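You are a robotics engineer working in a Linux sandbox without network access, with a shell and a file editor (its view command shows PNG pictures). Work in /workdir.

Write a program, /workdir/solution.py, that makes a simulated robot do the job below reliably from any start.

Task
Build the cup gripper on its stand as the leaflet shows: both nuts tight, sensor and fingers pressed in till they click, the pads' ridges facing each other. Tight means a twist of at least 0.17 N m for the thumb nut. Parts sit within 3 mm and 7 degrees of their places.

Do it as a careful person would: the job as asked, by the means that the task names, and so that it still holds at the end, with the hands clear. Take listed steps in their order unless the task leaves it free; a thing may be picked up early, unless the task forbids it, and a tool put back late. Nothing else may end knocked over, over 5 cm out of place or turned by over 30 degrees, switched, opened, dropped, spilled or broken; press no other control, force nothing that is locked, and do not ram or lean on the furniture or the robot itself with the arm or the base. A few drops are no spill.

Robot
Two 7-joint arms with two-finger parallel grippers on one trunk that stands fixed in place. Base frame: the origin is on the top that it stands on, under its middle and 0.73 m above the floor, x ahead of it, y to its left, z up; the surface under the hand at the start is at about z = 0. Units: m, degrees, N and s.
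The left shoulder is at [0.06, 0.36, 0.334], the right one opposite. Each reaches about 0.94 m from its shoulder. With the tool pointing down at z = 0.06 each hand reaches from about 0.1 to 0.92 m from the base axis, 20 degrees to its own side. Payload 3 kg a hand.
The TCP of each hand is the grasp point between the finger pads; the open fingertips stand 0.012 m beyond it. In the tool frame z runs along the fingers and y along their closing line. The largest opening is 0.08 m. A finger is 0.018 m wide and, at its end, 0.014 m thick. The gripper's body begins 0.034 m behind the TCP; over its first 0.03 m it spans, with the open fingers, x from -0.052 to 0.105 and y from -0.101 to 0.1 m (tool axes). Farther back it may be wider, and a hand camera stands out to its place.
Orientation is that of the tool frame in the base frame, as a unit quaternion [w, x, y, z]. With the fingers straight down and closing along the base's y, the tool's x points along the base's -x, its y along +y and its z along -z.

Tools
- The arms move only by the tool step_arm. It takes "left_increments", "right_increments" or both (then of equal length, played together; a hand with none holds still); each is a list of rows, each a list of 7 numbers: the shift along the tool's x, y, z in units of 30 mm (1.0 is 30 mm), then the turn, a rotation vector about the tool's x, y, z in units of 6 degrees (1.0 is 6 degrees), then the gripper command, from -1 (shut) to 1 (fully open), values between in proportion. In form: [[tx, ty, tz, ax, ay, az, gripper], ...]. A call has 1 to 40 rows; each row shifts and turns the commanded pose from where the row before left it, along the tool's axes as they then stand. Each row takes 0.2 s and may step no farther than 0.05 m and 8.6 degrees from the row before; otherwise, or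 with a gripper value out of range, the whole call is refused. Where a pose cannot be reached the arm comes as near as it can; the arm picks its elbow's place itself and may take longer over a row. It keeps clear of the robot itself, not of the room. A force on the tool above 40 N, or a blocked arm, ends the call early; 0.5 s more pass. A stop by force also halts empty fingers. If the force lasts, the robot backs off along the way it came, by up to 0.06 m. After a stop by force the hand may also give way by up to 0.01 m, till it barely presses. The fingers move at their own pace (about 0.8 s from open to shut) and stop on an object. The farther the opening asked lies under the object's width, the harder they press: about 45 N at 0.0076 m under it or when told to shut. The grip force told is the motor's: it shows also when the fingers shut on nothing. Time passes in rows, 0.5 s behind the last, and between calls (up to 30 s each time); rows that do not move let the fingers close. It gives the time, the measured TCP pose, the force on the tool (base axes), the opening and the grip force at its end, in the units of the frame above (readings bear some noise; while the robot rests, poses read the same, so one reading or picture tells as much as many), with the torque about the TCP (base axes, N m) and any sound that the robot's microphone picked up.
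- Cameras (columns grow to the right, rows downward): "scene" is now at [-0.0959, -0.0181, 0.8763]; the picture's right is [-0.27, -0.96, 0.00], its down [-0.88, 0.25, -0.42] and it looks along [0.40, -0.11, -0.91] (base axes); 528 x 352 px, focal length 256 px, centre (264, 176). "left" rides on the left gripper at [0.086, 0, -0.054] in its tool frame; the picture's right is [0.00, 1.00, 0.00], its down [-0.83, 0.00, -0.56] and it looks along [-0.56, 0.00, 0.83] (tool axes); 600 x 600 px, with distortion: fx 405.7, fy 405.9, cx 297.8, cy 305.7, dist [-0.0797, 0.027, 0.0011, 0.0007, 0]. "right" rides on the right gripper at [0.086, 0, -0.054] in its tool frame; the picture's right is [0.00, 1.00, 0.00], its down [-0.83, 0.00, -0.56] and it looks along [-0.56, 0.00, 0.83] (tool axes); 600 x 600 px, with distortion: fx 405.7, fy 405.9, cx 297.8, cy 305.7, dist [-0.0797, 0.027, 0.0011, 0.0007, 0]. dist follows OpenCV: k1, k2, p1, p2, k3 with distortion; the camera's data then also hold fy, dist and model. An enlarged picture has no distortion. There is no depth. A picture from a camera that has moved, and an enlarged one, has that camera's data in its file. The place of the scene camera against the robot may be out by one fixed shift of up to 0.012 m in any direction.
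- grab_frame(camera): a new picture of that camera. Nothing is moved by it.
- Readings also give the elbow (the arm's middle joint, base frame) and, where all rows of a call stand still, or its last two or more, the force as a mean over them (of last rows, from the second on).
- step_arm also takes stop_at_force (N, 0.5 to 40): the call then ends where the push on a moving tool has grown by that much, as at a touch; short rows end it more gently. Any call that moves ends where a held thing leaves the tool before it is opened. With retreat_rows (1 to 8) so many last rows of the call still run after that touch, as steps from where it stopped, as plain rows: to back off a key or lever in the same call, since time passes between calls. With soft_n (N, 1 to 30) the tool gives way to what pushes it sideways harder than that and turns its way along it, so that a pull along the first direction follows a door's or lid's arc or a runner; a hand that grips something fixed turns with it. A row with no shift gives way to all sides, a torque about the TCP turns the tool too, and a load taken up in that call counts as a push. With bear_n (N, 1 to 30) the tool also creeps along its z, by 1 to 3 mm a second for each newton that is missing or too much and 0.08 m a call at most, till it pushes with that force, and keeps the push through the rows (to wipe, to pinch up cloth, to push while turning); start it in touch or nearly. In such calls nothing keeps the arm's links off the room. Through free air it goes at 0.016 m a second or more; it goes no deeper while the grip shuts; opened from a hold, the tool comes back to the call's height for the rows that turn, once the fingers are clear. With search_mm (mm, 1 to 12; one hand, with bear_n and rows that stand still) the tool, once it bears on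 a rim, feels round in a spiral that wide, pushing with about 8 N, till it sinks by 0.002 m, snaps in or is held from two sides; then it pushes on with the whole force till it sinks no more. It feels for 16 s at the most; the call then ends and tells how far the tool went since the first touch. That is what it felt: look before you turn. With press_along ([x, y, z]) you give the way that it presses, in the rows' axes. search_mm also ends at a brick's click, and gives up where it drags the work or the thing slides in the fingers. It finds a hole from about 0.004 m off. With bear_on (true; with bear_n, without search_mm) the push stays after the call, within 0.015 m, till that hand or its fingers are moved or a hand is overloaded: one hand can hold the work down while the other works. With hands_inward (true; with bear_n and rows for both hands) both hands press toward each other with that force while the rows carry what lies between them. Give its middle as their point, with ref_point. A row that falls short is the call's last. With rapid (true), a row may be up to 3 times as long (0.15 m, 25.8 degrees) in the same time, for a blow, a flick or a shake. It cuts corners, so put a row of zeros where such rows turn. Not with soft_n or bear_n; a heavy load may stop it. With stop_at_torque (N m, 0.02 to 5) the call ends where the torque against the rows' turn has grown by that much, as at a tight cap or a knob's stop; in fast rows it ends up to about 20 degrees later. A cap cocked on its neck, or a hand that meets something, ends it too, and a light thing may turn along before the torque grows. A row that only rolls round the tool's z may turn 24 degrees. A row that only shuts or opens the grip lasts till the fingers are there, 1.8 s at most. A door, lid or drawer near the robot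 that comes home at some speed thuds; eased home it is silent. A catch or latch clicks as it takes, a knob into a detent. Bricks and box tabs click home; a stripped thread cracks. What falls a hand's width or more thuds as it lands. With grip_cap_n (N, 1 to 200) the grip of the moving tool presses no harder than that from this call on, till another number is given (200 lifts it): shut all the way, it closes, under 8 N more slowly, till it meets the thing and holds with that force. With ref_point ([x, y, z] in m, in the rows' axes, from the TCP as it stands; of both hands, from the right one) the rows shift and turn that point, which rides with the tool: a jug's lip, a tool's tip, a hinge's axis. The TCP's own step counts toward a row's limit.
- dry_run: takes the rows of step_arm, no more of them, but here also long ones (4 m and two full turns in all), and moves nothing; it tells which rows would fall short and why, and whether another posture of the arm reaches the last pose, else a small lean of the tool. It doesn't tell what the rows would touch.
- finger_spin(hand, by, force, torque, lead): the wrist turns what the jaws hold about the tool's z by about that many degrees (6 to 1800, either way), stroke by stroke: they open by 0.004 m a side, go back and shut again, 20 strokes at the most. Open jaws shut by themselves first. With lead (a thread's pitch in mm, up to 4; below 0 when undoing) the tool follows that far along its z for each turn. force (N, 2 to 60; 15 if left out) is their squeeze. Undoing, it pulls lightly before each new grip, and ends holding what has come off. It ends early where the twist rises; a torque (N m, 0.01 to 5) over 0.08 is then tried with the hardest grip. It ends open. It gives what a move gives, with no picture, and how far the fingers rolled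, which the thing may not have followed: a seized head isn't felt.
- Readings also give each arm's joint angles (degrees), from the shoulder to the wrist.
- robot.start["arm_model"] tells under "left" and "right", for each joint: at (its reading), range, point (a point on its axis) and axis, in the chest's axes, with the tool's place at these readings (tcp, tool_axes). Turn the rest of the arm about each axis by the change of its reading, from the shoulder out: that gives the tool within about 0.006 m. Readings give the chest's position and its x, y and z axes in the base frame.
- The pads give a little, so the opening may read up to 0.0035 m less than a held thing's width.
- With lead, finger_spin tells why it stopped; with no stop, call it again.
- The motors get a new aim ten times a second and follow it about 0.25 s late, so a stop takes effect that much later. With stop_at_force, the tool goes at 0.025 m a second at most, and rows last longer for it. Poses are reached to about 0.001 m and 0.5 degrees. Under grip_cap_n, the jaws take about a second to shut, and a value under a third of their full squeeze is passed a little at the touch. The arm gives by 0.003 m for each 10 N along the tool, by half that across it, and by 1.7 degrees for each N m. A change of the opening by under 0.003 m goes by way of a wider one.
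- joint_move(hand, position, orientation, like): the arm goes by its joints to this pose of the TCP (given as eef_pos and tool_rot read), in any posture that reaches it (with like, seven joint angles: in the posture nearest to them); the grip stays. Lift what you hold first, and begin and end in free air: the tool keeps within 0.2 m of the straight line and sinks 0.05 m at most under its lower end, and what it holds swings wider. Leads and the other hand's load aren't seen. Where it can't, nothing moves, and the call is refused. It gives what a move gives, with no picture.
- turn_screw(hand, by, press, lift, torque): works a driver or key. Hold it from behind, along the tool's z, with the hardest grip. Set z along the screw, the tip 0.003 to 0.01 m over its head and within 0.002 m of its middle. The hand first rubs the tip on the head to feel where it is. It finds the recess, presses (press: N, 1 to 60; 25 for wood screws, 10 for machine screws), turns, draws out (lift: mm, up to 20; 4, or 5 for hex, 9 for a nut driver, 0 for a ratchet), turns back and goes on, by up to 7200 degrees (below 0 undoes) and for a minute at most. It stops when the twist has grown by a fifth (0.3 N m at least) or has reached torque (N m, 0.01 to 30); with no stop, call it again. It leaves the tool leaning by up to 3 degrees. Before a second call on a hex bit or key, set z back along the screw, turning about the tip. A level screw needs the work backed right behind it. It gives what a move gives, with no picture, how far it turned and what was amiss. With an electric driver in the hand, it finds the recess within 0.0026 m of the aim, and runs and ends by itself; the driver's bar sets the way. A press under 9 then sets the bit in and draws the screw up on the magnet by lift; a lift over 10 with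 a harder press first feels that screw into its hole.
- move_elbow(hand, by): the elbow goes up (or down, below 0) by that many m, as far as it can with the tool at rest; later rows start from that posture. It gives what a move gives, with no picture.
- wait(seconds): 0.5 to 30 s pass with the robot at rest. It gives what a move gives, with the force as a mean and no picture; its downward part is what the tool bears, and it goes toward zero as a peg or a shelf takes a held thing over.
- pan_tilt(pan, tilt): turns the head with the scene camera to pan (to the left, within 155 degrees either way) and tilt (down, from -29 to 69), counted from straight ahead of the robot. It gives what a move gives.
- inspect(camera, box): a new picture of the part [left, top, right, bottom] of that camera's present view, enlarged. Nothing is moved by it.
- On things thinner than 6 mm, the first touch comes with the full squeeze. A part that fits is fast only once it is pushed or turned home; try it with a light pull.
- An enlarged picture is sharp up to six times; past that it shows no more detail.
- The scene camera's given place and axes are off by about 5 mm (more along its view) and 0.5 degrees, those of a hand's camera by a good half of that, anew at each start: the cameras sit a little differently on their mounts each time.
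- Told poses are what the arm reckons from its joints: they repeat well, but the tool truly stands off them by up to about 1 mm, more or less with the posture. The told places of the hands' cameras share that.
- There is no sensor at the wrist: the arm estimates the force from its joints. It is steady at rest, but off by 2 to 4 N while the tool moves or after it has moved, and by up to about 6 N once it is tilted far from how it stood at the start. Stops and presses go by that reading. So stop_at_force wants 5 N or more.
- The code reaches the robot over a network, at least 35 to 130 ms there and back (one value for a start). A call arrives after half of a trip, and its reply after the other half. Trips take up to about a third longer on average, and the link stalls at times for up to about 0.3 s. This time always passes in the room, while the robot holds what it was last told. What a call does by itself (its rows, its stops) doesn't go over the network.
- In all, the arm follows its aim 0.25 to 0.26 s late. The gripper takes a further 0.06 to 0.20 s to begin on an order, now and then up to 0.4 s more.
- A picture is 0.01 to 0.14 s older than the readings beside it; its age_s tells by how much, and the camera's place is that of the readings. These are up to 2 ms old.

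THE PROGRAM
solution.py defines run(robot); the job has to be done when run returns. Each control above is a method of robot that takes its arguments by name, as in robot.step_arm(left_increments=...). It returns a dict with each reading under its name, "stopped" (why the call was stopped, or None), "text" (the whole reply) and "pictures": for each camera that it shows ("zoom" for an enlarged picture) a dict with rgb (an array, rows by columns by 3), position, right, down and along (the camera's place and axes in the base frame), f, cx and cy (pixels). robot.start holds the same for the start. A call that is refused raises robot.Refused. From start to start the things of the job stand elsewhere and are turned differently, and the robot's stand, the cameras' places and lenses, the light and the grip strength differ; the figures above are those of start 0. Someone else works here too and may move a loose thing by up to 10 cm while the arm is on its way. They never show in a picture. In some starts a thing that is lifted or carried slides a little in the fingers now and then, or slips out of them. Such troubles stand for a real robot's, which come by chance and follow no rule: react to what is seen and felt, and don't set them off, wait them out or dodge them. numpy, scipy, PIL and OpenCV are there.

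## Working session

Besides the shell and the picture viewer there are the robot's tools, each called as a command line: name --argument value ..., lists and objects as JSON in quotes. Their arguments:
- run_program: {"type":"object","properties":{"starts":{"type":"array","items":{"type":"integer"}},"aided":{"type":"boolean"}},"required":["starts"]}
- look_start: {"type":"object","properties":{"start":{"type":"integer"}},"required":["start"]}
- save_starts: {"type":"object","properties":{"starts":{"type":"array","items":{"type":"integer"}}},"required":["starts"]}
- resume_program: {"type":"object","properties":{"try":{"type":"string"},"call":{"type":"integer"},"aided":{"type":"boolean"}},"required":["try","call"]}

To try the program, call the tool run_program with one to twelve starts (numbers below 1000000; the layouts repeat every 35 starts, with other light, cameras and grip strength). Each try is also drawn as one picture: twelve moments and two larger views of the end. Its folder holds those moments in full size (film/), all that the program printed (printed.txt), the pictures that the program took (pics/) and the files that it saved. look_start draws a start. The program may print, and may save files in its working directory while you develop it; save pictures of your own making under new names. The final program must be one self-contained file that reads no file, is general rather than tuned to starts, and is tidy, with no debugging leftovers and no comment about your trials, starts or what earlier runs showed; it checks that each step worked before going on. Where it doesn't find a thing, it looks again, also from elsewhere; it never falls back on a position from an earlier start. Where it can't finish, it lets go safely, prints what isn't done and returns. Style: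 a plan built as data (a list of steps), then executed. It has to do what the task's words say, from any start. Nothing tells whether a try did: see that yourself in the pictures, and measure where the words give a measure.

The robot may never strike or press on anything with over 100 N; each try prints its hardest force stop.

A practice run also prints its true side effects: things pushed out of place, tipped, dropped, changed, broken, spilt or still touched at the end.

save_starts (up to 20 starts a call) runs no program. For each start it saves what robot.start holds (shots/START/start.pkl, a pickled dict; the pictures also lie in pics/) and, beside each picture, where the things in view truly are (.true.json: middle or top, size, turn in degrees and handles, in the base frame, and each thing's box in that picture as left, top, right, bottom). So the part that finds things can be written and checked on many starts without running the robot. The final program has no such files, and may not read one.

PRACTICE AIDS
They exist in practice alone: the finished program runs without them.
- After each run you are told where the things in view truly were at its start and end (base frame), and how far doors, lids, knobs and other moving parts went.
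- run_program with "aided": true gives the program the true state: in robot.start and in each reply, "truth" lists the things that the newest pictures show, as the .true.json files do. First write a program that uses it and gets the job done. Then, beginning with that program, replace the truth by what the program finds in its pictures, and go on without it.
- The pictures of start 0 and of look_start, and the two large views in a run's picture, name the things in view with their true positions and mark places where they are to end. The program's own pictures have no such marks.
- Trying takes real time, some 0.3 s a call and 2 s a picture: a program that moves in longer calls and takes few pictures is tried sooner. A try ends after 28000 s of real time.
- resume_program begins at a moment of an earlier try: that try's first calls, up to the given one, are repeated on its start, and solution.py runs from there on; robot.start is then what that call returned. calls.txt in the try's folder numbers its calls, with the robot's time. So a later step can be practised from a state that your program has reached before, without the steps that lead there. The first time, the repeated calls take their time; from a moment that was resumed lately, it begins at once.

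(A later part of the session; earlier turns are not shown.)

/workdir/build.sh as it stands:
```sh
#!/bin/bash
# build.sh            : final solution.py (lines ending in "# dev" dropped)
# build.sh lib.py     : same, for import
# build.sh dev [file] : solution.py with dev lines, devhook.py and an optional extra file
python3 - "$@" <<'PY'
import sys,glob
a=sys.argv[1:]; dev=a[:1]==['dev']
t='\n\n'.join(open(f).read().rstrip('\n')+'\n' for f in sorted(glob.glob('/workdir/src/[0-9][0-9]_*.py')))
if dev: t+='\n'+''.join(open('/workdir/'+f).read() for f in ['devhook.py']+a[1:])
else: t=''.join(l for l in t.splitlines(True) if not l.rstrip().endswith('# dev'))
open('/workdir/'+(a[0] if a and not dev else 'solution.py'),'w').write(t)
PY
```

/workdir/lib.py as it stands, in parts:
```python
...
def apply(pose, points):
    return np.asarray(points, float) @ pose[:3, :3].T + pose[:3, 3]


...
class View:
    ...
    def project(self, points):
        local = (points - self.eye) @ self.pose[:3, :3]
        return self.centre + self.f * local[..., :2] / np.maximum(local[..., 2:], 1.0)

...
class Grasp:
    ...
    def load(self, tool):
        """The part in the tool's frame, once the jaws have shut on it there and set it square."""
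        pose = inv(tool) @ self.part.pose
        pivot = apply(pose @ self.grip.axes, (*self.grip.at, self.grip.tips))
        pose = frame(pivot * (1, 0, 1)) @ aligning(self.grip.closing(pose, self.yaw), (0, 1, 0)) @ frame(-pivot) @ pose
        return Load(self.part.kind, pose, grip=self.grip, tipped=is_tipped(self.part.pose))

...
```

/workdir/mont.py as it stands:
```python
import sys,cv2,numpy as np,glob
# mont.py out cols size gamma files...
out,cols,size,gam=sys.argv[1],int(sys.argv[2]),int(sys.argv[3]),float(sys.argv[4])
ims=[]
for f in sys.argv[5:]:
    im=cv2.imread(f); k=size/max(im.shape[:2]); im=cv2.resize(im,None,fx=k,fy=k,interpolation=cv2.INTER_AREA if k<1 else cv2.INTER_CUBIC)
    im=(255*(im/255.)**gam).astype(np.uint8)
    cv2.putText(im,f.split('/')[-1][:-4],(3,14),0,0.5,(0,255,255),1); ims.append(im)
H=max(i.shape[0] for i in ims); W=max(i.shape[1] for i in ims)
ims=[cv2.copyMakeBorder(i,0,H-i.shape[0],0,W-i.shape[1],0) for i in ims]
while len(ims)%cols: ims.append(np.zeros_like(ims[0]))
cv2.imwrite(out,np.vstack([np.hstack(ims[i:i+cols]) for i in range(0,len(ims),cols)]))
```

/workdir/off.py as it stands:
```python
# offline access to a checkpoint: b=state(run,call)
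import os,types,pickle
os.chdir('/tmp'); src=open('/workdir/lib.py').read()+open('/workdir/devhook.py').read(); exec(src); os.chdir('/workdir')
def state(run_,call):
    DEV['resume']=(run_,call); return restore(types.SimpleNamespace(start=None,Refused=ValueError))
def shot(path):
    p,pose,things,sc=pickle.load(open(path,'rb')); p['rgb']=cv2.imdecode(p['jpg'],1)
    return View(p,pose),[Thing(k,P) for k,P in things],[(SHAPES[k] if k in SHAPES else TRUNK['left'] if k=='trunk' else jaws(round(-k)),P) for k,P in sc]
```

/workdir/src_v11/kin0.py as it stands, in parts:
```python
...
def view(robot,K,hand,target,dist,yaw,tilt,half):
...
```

```bash
cd /workdir && for s in 451 452 454 455 457 462 467 469 473 475 482; do echo == $s; awk '/checkpoint sensor/{f=1} /checkpoint finger/{f=0} f' runs/036_start$s/log.txt | grep -E 'entered|lowered \[|bore|heard|seat \[' | cut -c1-110 | tail -5; done; grep -n SAME_EITHER src/*.py | head -3
```

```text
== 451
1252   sight cover [359.55 150.01  -0.35  90.14] off seat [0.29 0.07 0.35] 0.72
1256   entered [0.11 0.19 2.82] [1.6 0.3 1.6]
1257   lowered [0.41 0.29 1.62] [ 1.1 -0.7  4.4]
1258    EXTRA wait {'heard': 'snap'}
1263   seat [ 0.04 -0.05  0.06  0.07  0.07 -0.  ] 0.87 stand [359.55 149.73  -0.16  90.11]
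== 452
1216   sight cover [360.43 -49.87  -0.42  90.04] off seat [-0.53 -0.47  0.09] 0.81
1218   entered [ 0.49 -0.19  2.92] [-1.5  1.3 -0.6]
1219    EXTRA step_arm {'heard': 'snap'}
1219   lowered [-0.21  0.01 -0.08] [-1.8  0.5 -1.5]
1225   seat [-0.36 -0.03  0.14  0.04 -0.09  0.  ] 0.94 stand [359.91 -49.4   -0.01  89.97]
== 454
1493   sight cover [360.77  50.19  -0.15  89.47] off seat [-1.16  0.74  0.5 ] 0.75
1496   entered [-0.14  0.    3.99] [-0.8 -1.5  0.8]
1497    EXTRA step_arm {'heard': 'snap'}
1497   lowered [-0.24 -0.7   0.59] [-1.5 -0.6  2.1]
1502   seat [ 0.29  0.05  0.12 -0.04  0.08  0.  ] 0.92 stand [360.71  49.97  -0.15  89.48]
== 455
1155   sight cover [ 359.73 -149.95   -0.23   90.05] off seat [ 0.16 -0.12  0.12] 0.9
1158   entered [ 0.02 -0.26  3.31] [-0.3  0.4 -0.6]
1159    EXTRA step_arm {'heard': 'snap'}
1159   lowered [-0.18  0.14  0.51] [-1.1  0.4  0. ]
1165   seat [ 0.23 -0.1   0.08  0.02  0.03 -0.  ] 0.93 stand [ 359.45 -149.75   -0.     90.24]
== 457
1171   sight cover [360.03 -50.14  -0.47  89.88] off seat [-0.21 -0.22  0.59] 0.7
1173   entered [0.   0.51 4.18] [ 0.2 -0.7 -0.1]
1175   lowered [-0.1   0.01  1.38] [-0.1  0.4  1.4]
1176    EXTRA wait {'heard': 'snap'}
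1181   seat [-0.24 -0.55  0.38  0.07 -0.01 -0.  ] 0.93 stand [359.93 -49.93  -0.2   89.97]
== 462
1036   sight cover [360.5  -50.14  -0.29  90.33] off seat [-1.13 -0.28  0.01] 0.65
1039   entered [-0.12  0.44  2.93] [ 1.7 -1.4 -0.5]
1040    EXTRA step_arm {'heard': 'snap'}
1040   lowered [-0.22  0.84 -0.17] [ 0.   0.6 -2.3]
1046   seat [ 0.24 -0.26 -0.01  0.08  0.04 -0.  ] 0.93 stand [360.33 -50.11  -0.27  90.17]
== 467
1134   entered [ 0.15 -0.42  3.69] [-1.5  0.3  0.4]
1135   lowered [-0.15 -0.12  1.19] [-3.  -3.6  0.5]
1138    EXTRA step_arm {'heard': 'snap'}
1138    bore 10 [ 0.15 -0.72 -0.11] [-2.8  1.4 10.4] 
1143   seat [ 0.47 -0.29  0.33  0.01  0.07  0.  ] 0.89 stand [ 359.56 -149.23   -0.19   90.12]
== 469
1238   entered [ 0.62 -0.22  4.  ] [-1.8 -2.5 -1. ]
1239   lowered [0.32 0.28 1.1 ] [-1.  -2.6 -0.1]
1242    EXTRA step_arm {'heard': 'snap'}
1242    bore 10 [-0.18  0.28 -0.3 ] [-2.2 -5.2  7.8] 
1248   seat [-0.05 -0.55  0.22  0.06 -0.06 -0.  ] 0.94 stand [359.6   49.52  -0.42  89.77]
== 473
1275   entered [0.56 0.18 4.1 ] [3.6 1.8 0.6]
1276   lowered [ 0.46 -0.02  0.8 ] [3.5 2.6 2.8]
1280    EXTRA step_arm {'heard': 'snap'}
1280    bore 10 [ 0.56  0.38 -0.4 ] [2.8 1.  9.6] 
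1285   seat [ 0.57 -0.46  0.19  0.1   0.04 -0.  ] 0.93 stand [309.95  49.63  -0.29  90.06]
== 475
1246   entered [ 0.   -0.04  3.25] [-0.2 -0.2  0.7]
1247   lowered [0.2  0.16 0.85] [ 0.  -0.6  1.9]
1250    EXTRA step_arm {'heard': 'snap'}
1250    bore 10 [-0.3   0.66 -0.55] [-2.6  0.1 10.3] 
1256   seat [-0.36  0.21  0.11 -0.05 -0.03 -0.  ] 0.9 stand [360.33 -50.22  -0.19  89.89]
== 482
1582   sight cover [359.26 149.52  -0.43  90.16] off seat [-0.03  0.19  0.05] 0.81
1585   entered [0.46 0.31 3.4 ] [-0.2  0.9  0.8]
1586    EXTRA step_arm {'heard': 'snap'}
1586   lowered [-0.04  0.51  0.9 ] [-1.3 -0.2  4.1]
1592   seat [ 0.06  0.25  0.13  0.01 -0.01 -0.  ] 0.93 stand [358.85 149.09  -0.2   90.17]
src/35_detect.py:29:SAME_EITHER_WAY_UP = ("disc", "ring", "pinion", "stop", "cover")
src/35_detect.py:43:    return turned_over(kind, pose) if kind in SAME_EITHER_WAY_UP and pose[2, 2] < 0 else pose
src/37_locate.py:86:        if cv2.pointPolygonTest(feet, centre[:2], True) > 0 and not (kind in SAME_EITHER_WAY_UP and z > 0.5):
```

```bash
cd /workdir && ls runs/036_start461/o*cover*.jpg | head -30; python mont.py /tmp/m.png 3 520 0.8 $(ls runs/036_start461/o*first_cover*.jpg) $(ls runs/036_start461/o*second_cover*.jpg); head -c 600 runs/036_start461/calls.txt; grep -n 'inspect' runs/036_start461/calls.txt | wc -l; ls runs/036_start461/pics | wc -l;  ls runs/036_start461/pics | head -5
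```

```text
runs/036_start461/o146_first_cover.jpg
runs/036_start461/o147_second_cover.jpg
runs/036_start461/o148_held_cover.jpg
runs/036_start461/o149_load_cover.jpg
runs/036_start461/o150_locate_cover.jpg
runs/036_start461/o151_locate_cover.jpg
runs/036_start461/o152_locate_cover.jpg
runs/036_start461/o154_first_cover.jpg
runs/036_start461/o155_second_cover.jpg
runs/036_start461/o156_locate_cover.jpg
runs/036_start461/o157_locate_cover.jpg
runs/036_start461/o158_locate_cover.jpg
runs/036_start461/o160_first_cover.jpg
runs/036_start461/o161_second_cover.jpg
runs/036_start461/o162_held_cover.jpg
runs/036_start461/o163_load_cover.jpg
runs/036_start461/o164_load_cover.jpg
runs/036_start461/o166_load_cover.jpg
runs/036_start461/o168_seat_cover.jpg
runs/036_start461/o205_hover_cover.jpg
runs/036_start461/o217_hover_cover.jpg
runs/036_start461/o229_hover_cover.jpg
runs/036_start461/o241_hover_cover.jpg
runs/036_start461/o253_hover_cover.jpg
runs/036_start461/o281_hover_cover.jpg
runs/036_start461/o293_hover_cover.jpg
runs/036_start461/o305_hover_cover.jpg
runs/036_start461/o325_hover_cover.jpg
1 1.0 s step_arm
2 1.7 s step_arm
3 5.0 s joint_move
4 7.5 s joint_move
5 8.7 s pan_tilt
6 9.7 s wait
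7 9.8 s grab_frame
8 10.4 s inspect
9 10.6 s inspect
10 11.1 s inspect
11 11.4 s dry_run
12 20.0 s step_arm
13 26.3 s step_arm
14 27.4 s wait
15 27.4 s inspect
16 27.9 s dry_run
17 31.4 s step_arm
18 32.3 s move_elbow
19 33.1 s move_elbow
20 34.0 s move_elbow
21 35.0 s wait
22 35.1 s inspect
23 35.4 s dry_run
24 38.8 s step_arm
25 40.0 s move_elbow
26 41.1 s wait
27 41.1 s inspect
28 41.4 s dry_run
29 43.2 s step_arm
30 44.3 s wait
31 44.3 s inspect
32 44.6 s dry_run
33 47.6 s step_arm
34 48.6532
1072
000_left.json
000_left.png
000_right.json
000_right.png
000_scene.json
```

View /tmp/m.png

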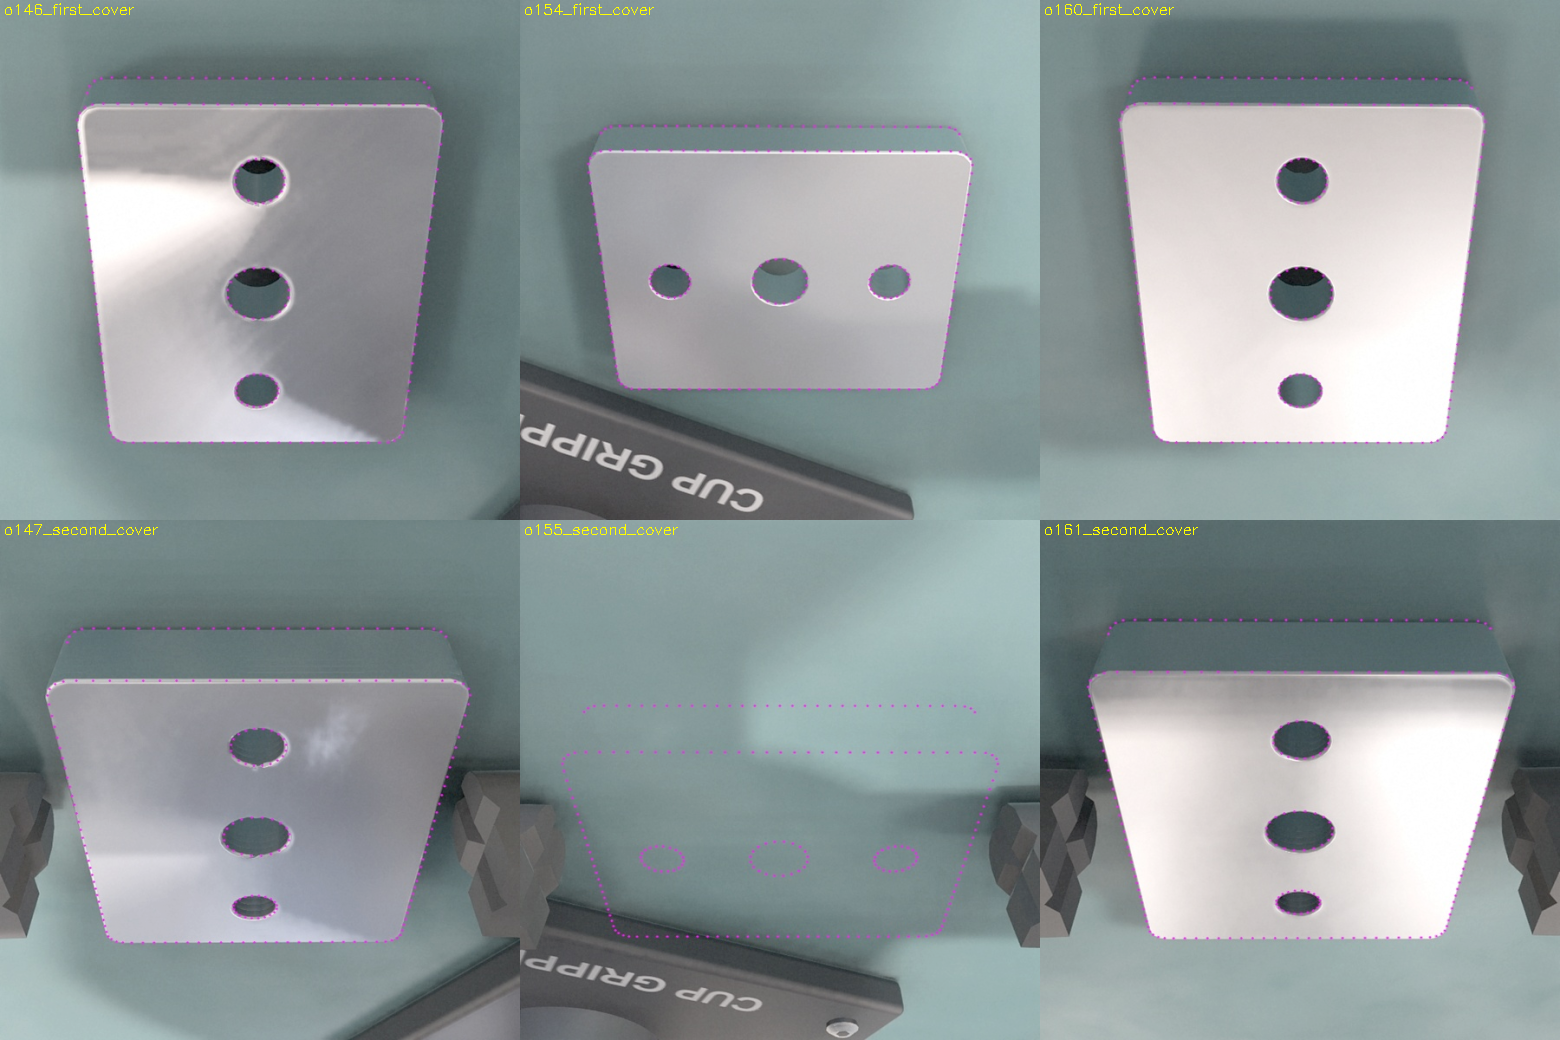

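```bash
cd /workdir && export OMP_NUM_THREADS=1 && ./build.sh lib.py && cat src/30* && cat > t_cov.py <<'E'
from off import *
import glob,sys
def rect(view,pose,half=(30,9),px=20,z=10):
    xs=np.arange(-half[0],half[0],1/px); ys=np.arange(-half[1],half[1],1/px)
    X,Y=np.meshgrid(xs,ys); P=apply(pose,np.c_[X.ravel(),Y.ravel(),np.full(X.size,z)])
    uv=view.project(P).astype(np.float32).reshape(*X.shape,2)
    return uv
tiles=[]
for f in sys.argv[1:]:
    p=pickle.load(open(f,'rb'))[0]; img=cv2.imdecode(p['jpg'],1)
    v,th,sc=shot(f); uv=rect(v,th[0].pose,px=13)
    t=cv2.remap(img,uv[...,0],uv[...,1],cv2.INTER_CUBIC); cv2.putText(t,f[5:],(4,14),0,.5,(255,255,0),1); tiles.append(t[...,::-1])
while len(tiles)%2: tiles.append(tiles[0]*0)
cv2.imwrite('/tmp/m.png',np.vstack([np.hstack(tiles[i:i+2]) for i in range(0,len(tiles),2)]))
E
python t_cov.py runs/036_start461/o14[67]*cover.pkl runs/036_start461/o15[0124]*cover.pkl runs/036_start461/o16[01]*cover.pkl runs/036_start45[12]/o*first_cover.pkl
```

```text
# ------------------------------------------------------------------ vision

def sample(image, pixels):
    """The image at sub-pixel places; zero outside of it."""
    flat = pixels.reshape(-1, 2).astype(np.float32)
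    padded = np.zeros((-(-len(flat) // 1024) * 1024 or 1024, 2), np.float32)
    padded[:len(flat)] = flat
    values = cv2.remap(image, padded.reshape(-1, 1024, 2), None, cv2.INTER_LINEAR)
    return values.reshape(len(padded), -1)[:len(flat)].reshape(pixels.shape[:-1] + image.shape[2:])


class View:
    """An enlarged picture (free of distortion) and the frame of the camera that took it."""

    def __init__(self, picture, pose):
        self.rgb, self.pose = picture["rgb"], pose
        self.f, self.centre = picture["f"], np.array([picture["cx"], picture["cy"]]) - 0.5
        self.size = np.array(self.rgb.shape[1::-1])
        self.cache = {}

    @property
    def eye(self):
        return self.pose[:3, 3]

    def project(self, points):
        local = (points - self.eye) @ self.pose[:3, :3]
        return self.centre + self.f * local[..., :2] / np.maximum(local[..., 2:], 1.0)

    def on_level(self, pixels, z):
        rays = np.c_[(pixels - self.centre) / self.f, np.ones(len(pixels))] @ self.pose[:3, :3].T
        return self.eye + rays * ((z - self.eye[2]) / np.minimum(rays[:, 2], -0.05))[:, None]

    def inside(self, pixels, margin=3):
        return np.all((pixels >= margin) & (pixels < self.size - 1 - margin), axis=-1)

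    def scale(self, point):
        """Pixels to the millimetre at that point."""
        return self.f / max((point - self.eye) @ self.pose[:3, 2], 1.0)

    def tones(self, blur):
        """Logarithmic brightness, redness and blueness."""
        if ("tones", blur) not in self.cache:
            red, green, blue = cv2.split(np.log(cv2.GaussianBlur(self.rgb.astype(np.float32), (0, 0), blur) + 10))
            self.cache["tones", blur] = cv2.merge([(red + green + blue) / 3, red - green, blue - green])
        return self.cache["tones", blur]

    def tensor(self, blur):
        """Products of the colour gradient, scaled so that a step of one gives about one."""
        if ("tensor", blur) not in self.cache:
            tones = self.tones(blur) * np.float32([1, 2, 1.5]) * (2.5 * np.hypot(blur, 0.9) / 8)
            gx, gy = cv2.Sobel(tones, -1, 1, 0), cv2.Sobel(tones, -1, 0, 1)
            self.cache["tensor", blur] = cv2.merge([np.sum(g, axis=2) for g in (gx * gx, gx * gy, gy * gy)])
        return self.cache["tensor", blur]

    def edge_map(self, blur):
        """Saturated edge strength, with the doubled angle of the edge's normal."""
        if ("edges", blur) not in self.cache:
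            xx, xy, yy = cv2.split(self.tensor(blur))
            self.cache["edges", blur] = cv2.merge([xx - yy, 2 * xy]) / (xx + yy + EDGE_CONTRAST ** 2)[..., None]
        return self.cache["edges", blur]

    def outline(self, shape, pose, screens=()):
        """The shape's edges that show here: their points (shape's frame), pixels and normals."""
        points, tangents = shape.edges(apply(inv(pose), self.eye))
        world = apply(pose, points)
        pixels = self.project(world)
        way = unit(self.project(apply(pose, points + 0.1 * tangents)) - pixels)
        keep = self.inside(pixels) & ~hidden(world, self.eye, screens)
        return points[keep], pixels[keep], np.c_[way[:, 1], -way[:, 0]][keep]

    def support(self, pixels, normals, blur):
        """How well edges at these pixels are borne out, from -1 to 1."""
        doubled = np.stack([normals[:, 0] ** 2 - normals[:, 1] ** 2, 2 * normals[:, 0] * normals[:, 1]], axis=-1)
        return np.sum(sample(self.edge_map(blur), pixels) * doubled, axis=-1)

    def nearest_edges(self, pixels, normals, reach):
        """For each pixel the way along its normal to the best edge within reach, and that edge's weight."""
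        steps = np.arange(-np.ceil(reach) - 1, np.ceil(reach) + 1.1, 0.5)
        xx, xy, yy = np.moveaxis(sample(self.tensor(1.2), pixels[:, None] + normals[:, None] * steps[:, None]), 2, 0)
        nx, ny = normals[:, :1], normals[:, 1:]
        across = np.maximum(xx * nx * nx + 2 * xy * nx * ny + yy * ny * ny, 0)
        strength = np.sqrt(across)
        before, here, after = strength[:, :-2], strength[:, 1:-1], strength[:, 2:]
        trust = (across / (xx + yy + EDGE_CONTRAST ** 2))[:, 1:-1] ** 2 * ((here >= before) & (here > after))
        merit = trust * np.sqrt(here) * np.exp(-(steps[1:-1] / reach) ** 2)
        best = np.arange(len(pixels)), merit.argmax(axis=1)
        bend = np.minimum(before[best] - 2 * here[best] + after[best], -1e-9)
        return steps[1:-1][best[1]] + np.clip(0.25 * (before[best] - after[best]) / bend, -0.5, 0.5), trust[best]


def edge_score(view, shape, pose, screens=(), tolerance=0.4):
    """The share of the shape's edges that the picture shows within the tolerance."""
    _, pixels, normals = view.outline(shape, pose, screens)
    if len(pixels) < 20:
        return 0.0
    reach = max(1.0, tolerance * view.scale(apply(pose, shape.middle)))
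    way, trust = view.nearest_edges(pixels, normals, reach)
    return float(np.mean(np.sqrt(trust) * (abs(way) <= reach)))


def search(view, shape, poses, ways, reach, step, screens=(), keep=4):
    """Shifts each pose over a grid along two directions; gives the best (score, pose) pairs."""
    ticks = np.arange(-reach, reach + step / 2, step)
    shifts = np.stack(np.meshgrid(ticks, ticks), axis=-1).reshape(-1, 2) @ np.asarray(ways, float)
    blur = max(1.0, round(0.6 * step * view.scale(apply(poses[0], shape.middle)) * 2) / 2)
    found = []
    for pose in poses:
        points, _, normals = view.outline(shape, pose, screens)
        if len(points) >= 20:
            some = slice(None, None, 1 + len(points) // 220)
            pixels = view.project(apply(pose, points[some]) + shifts[:, None])
            scores = view.support(pixels, normals[some], blur).mean(axis=1)
            found.append((float(scores.max()), frame(shifts[scores.argmax()]) @ pose))
    return sorted(found, key=lambda each: -each[0])[:keep]


def edge_equations(view, shape, pose, screens, reach):
    """Weighted linear equations for small twists of the shape and of the camera."""
    points, pixels, normals = view.outline(shape, pose, screens)
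    if len(points) < 10:
        return np.zeros((0, 6)), np.zeros((0, 6)), np.zeros(0)
    reach = max(1.5, reach * view.scale(apply(pose, shape.middle)))
    way, trust = view.nearest_edges(pixels, normals, reach)
    trust = np.sqrt(trust / (1 + (2.5 * way / reach) ** 2)) * 2 / reach
    local = apply(inv(view.pose) @ pose, points)
    slope = np.c_[normals, -np.sum(normals * local[:, :2], axis=1) / local[:, 2]] * view.f / local[:, 2:]
    own = slope @ view.pose[:3, :3].T @ pose[:3, :3]
    of_shape = np.c_[own, np.radians(np.cross(points, own))]
    of_camera = -np.c_[slope, np.radians(np.cross(local, slope))]
    return of_shape * trust[:, None], of_camera * trust[:, None], way * trust


def fit(views, shape, pose, spread, reaches=(1.5, 1.0, 0.7, 0.5, 0.35, 0.35)):
    """Moves the pose till its edges meet those in the (view, screens) pairs.

    `spread` tells how far each of the six freedoms of the shape's frame may be off."""
    start, stiffness = pose, 1 / np.maximum(spread, 1e-4)
    for reach in reaches:
        parts = [edge_equations(view, shape, pose, screens, reach) for view, screens in views]
        rows = np.vstack([0.3 * part[0] for part in parts] + [np.diag(stiffness)])
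        values = np.concatenate([0.3 * part[2] for part in parts] + [stiffness * offset(pose, start)])
        pose = pose @ twist(np.linalg.lstsq(rows, values, rcond=None)[0])
    return pose


def fit_along(views, shape, pose, spread, travel):
    """Fits a shape that may have gone as far as `travel` along its x. Gives its pose and how well it shows."""
    def score(guess):
        return np.mean([edge_score(view, shape, guess, screens) for view, screens in views])

    def best(starts):
        return max((fit(views, shape, start, spread, (1, 0.7, 0.5, 0.35, 0.35)) for start in starts), key=score)

    found = best(pose @ level(x) for x in np.arange(-travel, travel + 0.1))
    if travel and score(found) < 0.6:
        found = best(pose @ level(offset(pose, found)[0], y) for y in (-1, 0, 1))
    return found, score(found)
```

View /tmp/m.png

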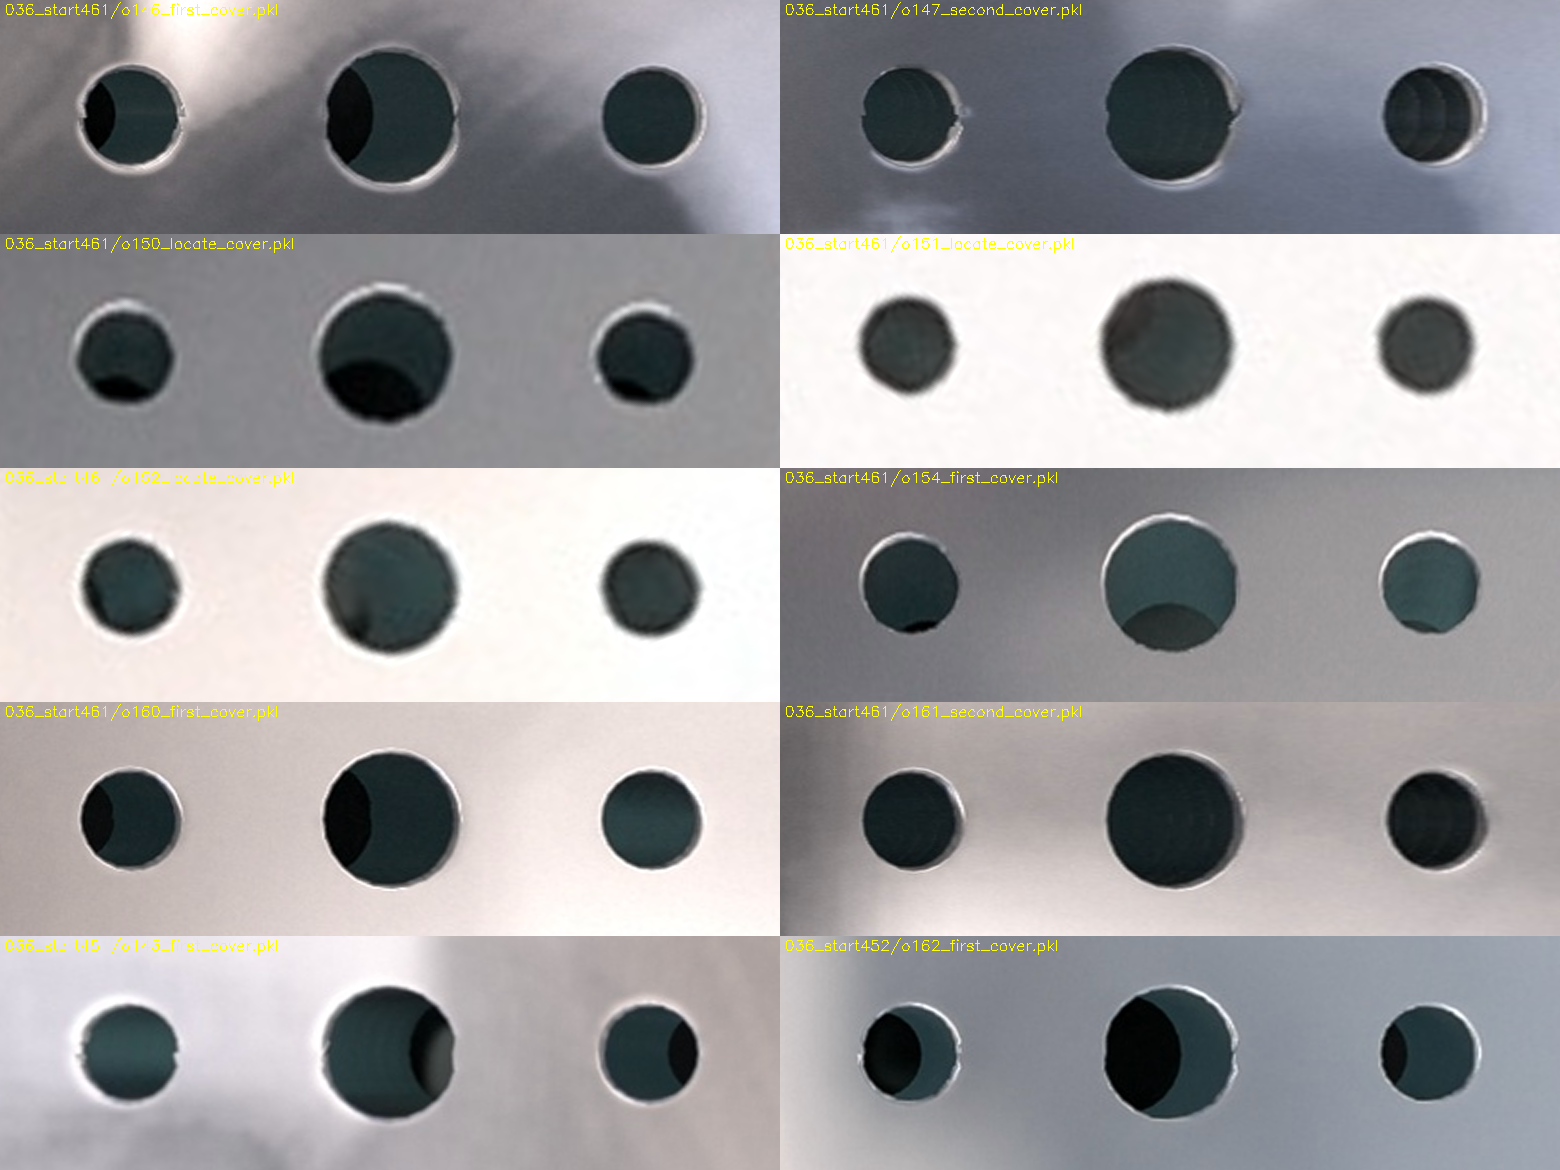

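```bash
cd /workdir && sed -n 1,125p src/35*; cat src/37*
```

```text
# ---------------------------------------------------------- finding things

MAT_REDNESS = -0.26
FLAT = np.eye(3)[:2]
RAISED = 5.0
BALL = at_height(np.vstack([circle(radius) for radius in (1.2, 0.9, 0.6, 0.3, 0.05)]), 0)


@dataclass(frozen=True)
class Looks:
    """Redness and blueness, brightness against the mat, and the turn after which a thing looks the same.

    `gain` makes up for edges that are too fine to show well."""
    chroma: tuple
    brightness: tuple = (-9, 9)
    period: float = 180
    gain: float = 1.0


GREY = (0, 0)
LOOKS = dict(
    stand=Looks(GREY), rail=Looks(GREY, (-9, 0)), holder=Looks((0.23, -0.34)), notebook=Looks(GREY, (-9, 0)),
    disc=Looks((-0.55, 0.5)), ring=Looks((-0.86, -0.5)), motor=Looks((0.85, 0)),
    cover=Looks(GREY, (-0.35, 9)), slide=Looks(GREY, (-0.45, 9), 360), finger=Looks(GREY, (-9, 0.3)),
    pad=Looks((0.68, -0.75), period=360), stop=Looks((0.18, -1.35)), nut=Looks((0.22, -0.9), period=0),
    pinion=Looks(GREY, (0.2, 9), 22.5, 1.5), sensor=Looks(GREY, (-0.6, 9), 0),
)
LYING = dict(sensor=[twist((0, 0, 7, 0, 90, 0))])
SAME_EITHER_WAY_UP = ("disc", "ring", "pinion", "stop", "cover")


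def period_of(kind, pose):
    return 360 if is_tipped(pose) else LOOKS[kind].period


def turned_over(kind, pose, angle=180):
    middle = level(z=SHAPES[kind].middle[2])
    return pose @ middle @ twist((0, 0, 0, angle, 0, 0)) @ inv(middle)


def right_way_up(kind, pose):
    """The pose; turned over if it is upside down and that makes no difference to the part."""
    return turned_over(kind, pose) if kind in SAME_EITHER_WAY_UP and pose[2, 2] < 0 else pose


@dataclass(eq=False)
class Thing:
    kind: str
    pose: np.ndarray
    score: float = 0.0

    @property
    def shape(self):
        return SHAPES[self.kind]

    @property
    def solid(self):
        return self.shape, self.pose

    @property
    def middle(self):
        return apply(self.pose, self.shape.middle)

    @property
    def corners(self):
        return apply(self.pose, self.shape.corners)

    @property
    def cloud(self):
        return apply(self.pose, self.shape.cloud)

    @property
    def bottom(self):
        return lowest(self.shape, self.pose)

    def seen_from(self, carrier):
        """The thing in the base frame, where its own pose is told in the frame of what carries it."""
        return Thing(self.kind, carrier @ self.pose, self.score)


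def colours(view):
    """The view's tones, with the brightness told against the mat and the colour cast taken out."""
    if "colours" not in view.cache:
        tones = view.tones(1.0)
        mat = tones[(tones[..., 1] < -0.12) & (tones[..., 1] > -0.45) & (abs(tones[..., 2]) < 0.15)]
        usual = np.median(mat, axis=0) if len(mat) > tones.size / 30 else (4.7, MAT_REDNESS, 0)
        view.cache["colours"] = tones - np.float32(usual) + np.float32((0, MAT_REDNESS, 0))
    return view.cache["colours"]


def likeness(view, looks):
    """For each pixel, from 0 to 1, how well it suits these looks. Glare may wash a colour out."""
    if looks not in view.cache:
        brightness, chroma = colours(view)[..., 0], colours(view)[..., 1:]
        own = np.float32(looks.chroma)
        strength = np.clip(chroma @ own / (own @ own + 1e-6), 0.5, 1.15)
        miss = norm(chroma - strength[..., None] * own, axis=2) / (0.13 + 0.06 * norm(own))
        lit = np.minimum(brightness - looks.brightness[0], looks.brightness[1] - brightness)
        view.cache[looks] = np.float32(np.clip(lit / 0.2 + 0.5, 0, 1) / (1 + miss ** 6))
    return view.cache[looks]


def footprint(shape, pose, cell):
    """A filter that answers 1 to the shape's outline seen from above with nothing like it around."""
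    half = int(shape.radius / cell) + 5
    inner = np.zeros((2 * half + 1,) * 2, np.uint8)
    for solid in shape.solids:
        cells = (apply(pose, solid.corners)[:, 1::-1] / cell + half) * 16
        cv2.fillConvexPoly(inner, cv2.convexHull(np.int32(cells)), 1, shift=4)
    close, far = (cv2.dilate(inner, cv2.getStructuringElement(cv2.MORPH_ELLIPSE, (size, size)))
                  for size in (3, 9 if cell < 3 else 7))
    core = cv2.erode(inner, np.ones((2, 2), np.uint8))
    return np.float32(core / core.sum() - 0.9 * (far - close) / (far - close).sum())


def turns(shape, period):
    """Yaws that lie close enough together for a coarse search."""
    return np.linspace(0, period, max(1, round(period * shape.radius / 450)), endpoint=False)


def blobs(view, kind, rest, bounds, count):
    """Poses within the bounds at which the picture has the thing's colour in about its outline."""
    shape, frame_of_view = SHAPES[kind], rectangle(0, view.size[0], 0, view.size[1])
    cell = np.clip(shape.radius / 12, 2, 5)
    centred = frame(-apply(rest, shape.middle) * (1, 1, 0)) @ rest
# ------------------------------------------------- finding a part that fell

HIGHEST_REST = 135.0
FREE = (4, 4, 4, 12, 12, 12)
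STEEP = [SHAPES["leaflet"], *TRUNK.values()]


def novelty(view, kind, screens):
    """Two masks: what looks like that kind though no known thing explains it, and where the part may be at all."""
    like = likeness(view, LOOKS[kind]) > 0.5
    novel, covered = like.copy(), np.zeros_like(like)
    for body, pose in screens:
        for solid in body.solids:
            mask = silhouette(view, Body([solid]), pose)
            covered |= mask > 0
            if mask.any() and (body in STEEP or like[mask > 0].mean() > 0.3):
                novel &= cv2.dilate(mask, np.ones((5, 5))) == 0
    return cv2.morphologyEx(np.uint8(novel), cv2.MORPH_OPEN, np.ones((3, 3))), np.uint8(covered | like)


def suspects(view, kind, screens, bounds):
    """What may be a stray part of that kind: how well its size suits, and the line of sight to it (two points)."""
    _, _, stats, centres = cv2.connectedComponentsWithStats(novelty(view, kind, screens)[0])
    found, ends = [], [view.on_level(centres[1:], z) for z in (0, HIGHEST_REST)]
    for area, foot, head in zip(stats[1:, cv2.CC_STAT_AREA], *ends):
        size = area / (1.1 * SHAPES[kind].radius * view.scale(foot)) ** 2
        if 0.12 < size < 5 and within(foot, bounds):
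            found.append((min(size, 1 / size), np.array([foot, head])))
    view.cache.clear()
    return found


def plumb_line(thing):
    return np.array([(*thing.middle[:2], z) for z in (0, HIGHEST_REST)])


def cross(a, b):
    """Whether two lines of sight meet."""
    return norm(np.linspace(*a, 30) - np.linspace(*b, 30), axis=1).min() < 15


def attraction(view, kind, screens, point):
    """A map that is 1 on what is novel and 1/2 where the part may hide, and that slopes away from both."""
    novel, possible = (distances_from(mask) / view.scale(point) for mask in novelty(view, kind, screens))
    return np.maximum(1 / (1 + np.minimum(novel, 1e4) / 4), 0.5 / (1 + np.minimum(possible, 1e4) / 4))


def covering_poses(views, kind, sight, count=24):
    """Poses near the line of sight in which the part covers what is novel in all the (view, screens) pairs."""
    shape, chance = SHAPES[kind], np.random.default_rng(0)
    points = chance.choice(shape.cloud, 60) - shape.middle
    maps = [(view, attraction(view, kind, screens, sight[0])) for view, screens in views]

    def merit(states):
        world = states[:, None, :3] + points @ Rotation.from_rotvec(states[:, 3:]).inv().as_matrix()
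        return (np.mean([sample(values, view.project(world)).mean(axis=1) for view, values in maps], axis=0)
                + 0.03 * np.minimum(world[..., 2].min(axis=1), 0))

    places = np.linspace(*sight, 4000) + chance.normal(0, shape.radius / 4, (4000, 3))
    states = np.c_[places, Rotation.random(4000, chance).as_rotvec()]
    merits = merit(states)
    for stride in np.geomspace(0.5, 0.02, 70):
        trials = states + stride * chance.normal(size=states.shape) * np.repeat((shape.radius / 2, 1), 3)
        gains = merit(trials) - merits
        states[gains > 0], merits = trials[gains > 0], merits + np.maximum(gains, 0)
        best = np.argsort(-merits)[:max(150, int(0.88 * len(merits)))]
        states, merits = states[best], merits[best]
    poses = []
    for state in states:
        pose = right_way_up(kind, frame(state[:3], rotation(np.degrees(state[3:]))) @ frame(-shape.middle))
        if len(poses) < count and not any(near(pose, other, 4, 12) for other in poses):
            poses.append(pose)
    return poses


@functools.lru_cache
def all_rests(kind):
    """The ways in which a part can lie on the table."""
    shape, found = SHAPES[kind], {}
    period = 1 if isinstance(shape.solids[0], Cylinder) else LOOKS[kind].period
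    for x, y, z, _ in ConvexHull(shape.corners).equations:
        pose = aligning((x, y, z), (0, 0, -1))
        pose = lifted(pose, -lowest(shape, pose))
        corners, centre = apply(pose, shape.corners), apply(pose, shape.cloud.mean(axis=0))
        feet = cv2.convexHull(np.float32(corners[corners[:, 2] < 0.3, :2]))
        if cv2.pointPolygonTest(feet, centre[:2], True) > 0 and not (kind in SAME_EITHER_WAY_UP and z > 0.5):
            found.setdefault((round(z, 1), round(np.degrees(np.arctan2(y, x))) % period * (abs(z) < 0.999)), pose)
    return list(found.values())


def grounded(shape, pose):
    """The pose, set flat on the table if it is all but so."""
    middle = frame(apply(pose, shape.middle))
    flat = middle @ aligning(pose[:3, :3] @ np.round(pose[2, :3]), (0, 0, 1)) @ inv(middle) @ pose
    flat = lifted(flat, -lowest(shape, flat))
    return flat if abs(apply(flat, shape.corners) - apply(pose, shape.corners)).max() < 3 else pose


def locate(views, kind, sight, guesses):
    """The part, lying in any way, near the line of sight or at one of the guessed poses; with a score from 0 to 1."""
    shape = SHAPES[kind]

    def fitted(pose):
        pose = fit(views, shape, pose, FREE, (3, 2.5, 2, 1.5, 1, 0.7, 0.5, 0.5))
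        shown = np.mean(sorted(rating(view, kind, pose, screens) for view, screens in views)[-2:])
        afloat = max(abs(lowest(shape, pose)) - 0.5, 0) * (lowest(shape, pose) < RAISED)
        return Thing(kind, grounded(shape, pose), shown / (1 + afloat / 10))

    def score(pose):
        return sum(edge_score(view, shape, pose, screens, 1) for view, screens in views)

    bounds = sight[0, :2] + (2 * shape.radius + 80) * np.array([[-1], [1]])
    flat = [thing.pose for view, screens in views for thing in detect(view, kind, screens, bounds, 1, all_rests(kind))]
    best = max(map(fitted, covering_poses(views, kind, sight) + guesses + flat), key=weight)
    spun = max((best.pose @ level(yaw=yaw) for yaw in range(0, 360, 4)), key=score)
    return max(best, fitted(spun), key=weight)
```

```bash
cd /workdir && sed -n 95,292p src/10*; sed -n 125,273p src/35* | grep -n 'def ' ; grep -n -A22 'def is_reversed' src/*.py | cut -d- -f3- | head -40
```

```text
    return frame(axes=Rotation.align_vectors([b], [a])[0].as_matrix())


def rectangle(x0, x1, y0, y1):
    return np.array([(x0, y0), (x1, y0), (x1, y1), (x0, y1)], float)


def circle(radius, x=0.0, y=0.0, corners=32):
    angles = np.linspace(0, 2 * np.pi, corners, endpoint=False)
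    return np.c_[x + radius * np.cos(angles), y + radius * np.sin(angles)]


def at_height(points, z):
    return np.c_[points, np.full(len(points), z)]


def walk(outline, spacing):
    """Points along a closed counter-clockwise outline, with their outward normals."""
    points, normals = [], []
    for a, b in zip(outline, np.roll(outline, -1, axis=0)):
        count = max(1, round(norm(b - a) / spacing))
        points.append(a + np.outer((np.arange(count) + 0.5) / count, b - a))
        normals.append(np.tile(unit(np.array([b[1] - a[1], a[0] - b[0]])), (count, 1)))
    return np.vstack(points), np.vstack(normals)


class Prism:
    """An upright convex solid. Its top edge may have a `bevel`, and its bottom edge a `chamfer`."""

    def __init__(self, outline, bottom, top, bevel=0.0, chamfer=0.0):
        self.outline, self.bottom, self.top = np.array(outline, float), bottom, top
        self.wall = bottom + chamfer, top - bevel
        points, normals = walk(self.outline, np.inf)
        sides = np.c_[at_height(normals, 0), np.sum(points * normals, axis=1)]
        slopes = [(sides + (0, 0, way, way * z)) / np.sqrt(2)
                  for way, z, size in zip((-1, 1), self.wall, (chamfer, bevel)) if size]
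        self.planes = np.vstack([sides, [(0, 0, 1, top), (0, 0, -1, -bottom)], *slopes])
        self.corners = np.vstack([at_height(self.outline, bottom), at_height(self.outline, top)])

    def distance(self, points):
        """How far at least the points lie outside; below zero inside."""
        return np.max(self.planes[:, :3] @ points.T - self.planes[:, 3:], axis=0)

    def hides(self, points, eye):
        """Which of the lines from the points to the eye pass through this solid."""
        outside = self.planes[:, :3] @ points.T - self.planes[:, 3:]
        rate = (self.planes[:, :3] @ eye - self.planes[:, 3])[:, None] - outside + 1e-9
        crossing, leaving = -outside / rate, rate > 0
        return np.where(leaving, 0, crossing).max(axis=0) < np.where(leaving, crossing, 1).min(axis=0)

    def rims(self, spacing):
        """Rows of point, tangent and the normals of the two faces that meet there."""
        points, normals = walk(self.outline, spacing)
        side, up = at_height(normals, 0), np.tile((0, 0, 1.0), (len(points), 1))
        return [np.c_[at_height(points, z), np.cross(up, side), side, unit(way * up + (z != end) * side)]
                for way, z, end in zip((-1, 1), self.wall, (self.bottom, self.top))]

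    def heights(self, spacing):
        low, high = self.wall
        count = max(1, round((high - low) / spacing))
        return low + (np.arange(count) + 0.5) / count * (high - low)

    def edges(self, spacing):
        rows = self.rims(spacing)
        normals = self.planes[:len(self.outline), :3]
        for corner, after, before in zip(self.outline, normals, np.roll(normals, 1, axis=0)):
            if after @ before < 0.6:
                rows.append([(*corner, z, 0, 0, 1, *after, *before) for z in self.heights(spacing)])
        return np.vstack(rows)

    def limbs(self, eye, spacing):
        """Edges that depend on the point of view."""
        return np.zeros((0, 12))


class Cylinder(Prism):
    def __init__(self, radius, bottom, top, bevel=0.0, x=0.0, chamfer=0.0):
        corners = 48 if radius > 20 else 32 if radius > 6 else 16
        super().__init__(circle(radius, x, 0, corners), bottom, top, bevel, chamfer)
        self.radius, self.centre = radius, np.array([x, 0])

    def limbs(self, eye, spacing):
        towards = eye[:2] - self.centre
        if norm(towards) < 2 * self.radius:
            return np.zeros((0, 12))
        rows = []
        for side in (-1, 1):
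            angle = np.arctan2(towards[1], towards[0]) + side * np.arccos(self.radius / norm(towards))
            out = np.array([np.cos(angle), np.sin(angle), 0])
            rows += [(*(self.centre + self.radius * out[:2]), z, 0, 0, 1, *out, *out) for z in self.heights(spacing)]
        return np.array(rows)


def box(half_x, half_y, bottom, top, bevel=0.0, x=0.0, y=0.0, chamfer=0.0):
    return Prism(rectangle(x - half_x, x + half_x, y - half_y, y + half_y), bottom, top, bevel, chamfer)


class Body:
    """Solids that belong together."""

    def __init__(self, solids):
        self.solids = solids
        self.corners = np.vstack([solid.corners for solid in solids])
        self.low, self.high = self.corners.min(axis=0), self.corners.max(axis=0)
        self.middle = (self.low + self.high) / 2
        self.radius = norm(self.corners - self.middle, axis=1).max()
        self.planes = np.vstack([solid.planes for solid in solids])
        self.first_planes = np.cumsum([0] + [len(solid.planes) for solid in solids[:-1]])

    def distance(self, points):
        outside = points @ self.planes[:, :3].T - self.planes[:, 3]
        return np.maximum.reduceat(outside, self.first_planes, axis=1).min(axis=1)

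    def holds(self, points):
        return self.distance(points) < 0

    def hides(self, points, eye):
        aside = self.middle - eye
        result = aside @ aside - np.maximum(unit(points - eye) @ aside, 0) ** 2 < self.radius ** 2
        if result.any():
            result[result] = np.any([solid.hides(points[result], eye) for solid in self.solids], axis=0)
        return result


def lowest(body, pose):
    return (body.corners @ pose[2, :3]).min() + pose[2, 3]


def hidden(points, eye, screens):
    """Which points lie behind any of the (body, pose) pairs."""
    result = np.zeros(len(points), bool)
    for body, pose in screens:
        back = inv(pose)
        result |= body.hides(apply(back, points), apply(back, eye))
    return result


class Shape(Body):
    """A body that is known by its edges. The mouths of its holes are given as (outline, height)."""

    def __init__(self, solids, holes=(), spacing=2.0):
        super().__init__(solids)
        self.holes, self.spacing = holes, spacing
        rows = np.vstack([solid.edges(spacing) for solid in solids])
        point, first, second = rows[:, :3], rows[:, 6:9], rows[:, 9:]
        filled = sum(self.holds(point + 0.1 * way).astype(int)
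                     for way in (first + second, first - 1.3 * second, second - 1.3 * first))
        rows = [rows[filled % 2 == 0]]
        for outline, z in holes:
            points, normals = walk(outline, spacing)
            up = np.tile((0, 0, 1.0), (len(points), 1))
            out = up if z > self.low[2] else -up
            sunk = self.holds(at_height(points, z) + 0.2 * out)
            tangents = np.cross(up, at_height(normals, 0))
            rows.append(np.c_[at_height(points, z), tangents, out * (1 + 4 * sunk)[:, None], out])
        self.fixed_edges = np.vstack(rows)
        self.cloud = self.surface(max(spacing, 2.5))

    def edges(self, eye):
        """Points and tangents of the edges that show from the eye."""
        rows = np.vstack([self.fixed_edges] + [solid.limbs(eye, self.spacing) for solid in self.solids])
        shown = ~self.hides(rows[:, :3] + 0.15 * (rows[:, 6:9] + rows[:, 9:]), eye)
        return rows[shown, :3], rows[shown, 3:6]

    def tops(self, spacing):
        """Points on the faces that look up."""
        xs, ys = (np.arange(self.low[i] + spacing / 2, self.high[i], spacing) for i in (0, 1))
        grid = np.stack(np.meshgrid(xs, ys), axis=-1).reshape(-1, 2)
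        found = []
        for solid in self.solids:
            points = at_height(grid, solid.top + 0.1)
            found.append(points[(solid.distance(points - (0, 0, 0.2)) < 0) & ~self.holds(points)])
        found = np.vstack(found)
        for outline, z in self.holes:
            found = found[Prism(outline, z - 1, z + 1).distance(found) > 0]
        return found

    def surface(self, spacing):
        """Points all over the sides and tops, for keeping clear of them."""
        walls = [at_height(np.vstack([solid.outline, walk(solid.outline, spacing)[0]]), z) for solid in self.solids
                 for z in np.linspace(solid.bottom, solid.top, 2 + int((solid.top - solid.bottom) / (2 * spacing)))]
        return np.vstack(walls + [self.tops(2 * spacing)])


class Group:
    """(shape, pose) pairs that are seen as one shape."""

    def __init__(self, members):
        self.members = members
        self.corners = np.vstack([apply(pose, shape.corners) for shape, pose in members])
        self.middle = (self.corners.min(axis=0) + self.corners.max(axis=0)) / 2

    def edges(self, eye):
        found = [(shape.edges(apply(inv(pose), eye)), pose) for shape, pose in self.members]
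        points = np.vstack([apply(pose, points) for (points, _), pose in found])
        tangents = np.vstack([tangents @ pose[:3, :3].T for (_, tangents), pose in found])
        shown = ~hidden(points + 0.8 * unit(eye - points), eye, self.members)
        return points[shown], tangents[shown]
23:def turned(pose, shape, yaw):
29:def likely_yaws(shape, period):
37:def pin_down(view, kind, pose, screens, reach, yaws=None):
52:def silhouette(view, shape, pose):
60:def distances_from(mask):
64:def showing(view, shape, pose, screens):
70:def rating(view, kind, pose, screens):
84:def is_gone(view, thing, screens):
91:def is_reversed(view, thing, screens):
98:def detect(view, kind, screens, bounds, count=4, rests=()):
108:def detect_perched_sensor(view, supports, screens):
125:def weight(thing):
130:def without_rivals(view, things):
141:def detect_leaflet(view, screens):
src/35_detect.py:215:def is_reversed(view, thing, screens):
    """Whether a pad shows its hole at the end that was taken for its top. Nothing else tells its ends apart."""
    over = turned_over(thing.kind, thing.pose)
    in_sight = unit(over[:3, 3] - view.eye) @ over[:3, 2] > 0.4
    return thing.kind == "pad" and in_sight and edge_score(view, PAD_MOUTH, over, screens, 1) > 0.8


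def detect(view, kind, screens, bounds, count=4, rests=()):
    """Where the view may show things of this kind on the table, lying as they usually do or in one of those `rests`."""
    shape, found = SHAPES[kind], []
    for rest in rests or [np.eye(4)] + LYING.get(kind, []):
        guesses = [pose for pose in blobs(view, kind, rest, bounds, count + 4)
                   if not hidden(apply(pose, [shape.middle]), view.eye, screens)[0]]
        found += [pin_down(view, kind, pose, screens, 7 + shape.radius / 15) for pose in guesses[:count]]
    return found


def detect_perched_sensor(view, supports, screens):
    """Where the view may show the sensor standing on another thing. Its dark red lens gives it away."""
    brightness, redness, blueness = cv2.split(colours(view))
    lenses = np.uint8((redness > 0.25) & (abs(blueness) < 0.25) & (brightness < -0.3))
    _, _, stats, centres = cv2.connectedComponentsWithStats(lenses)
    found = []
```

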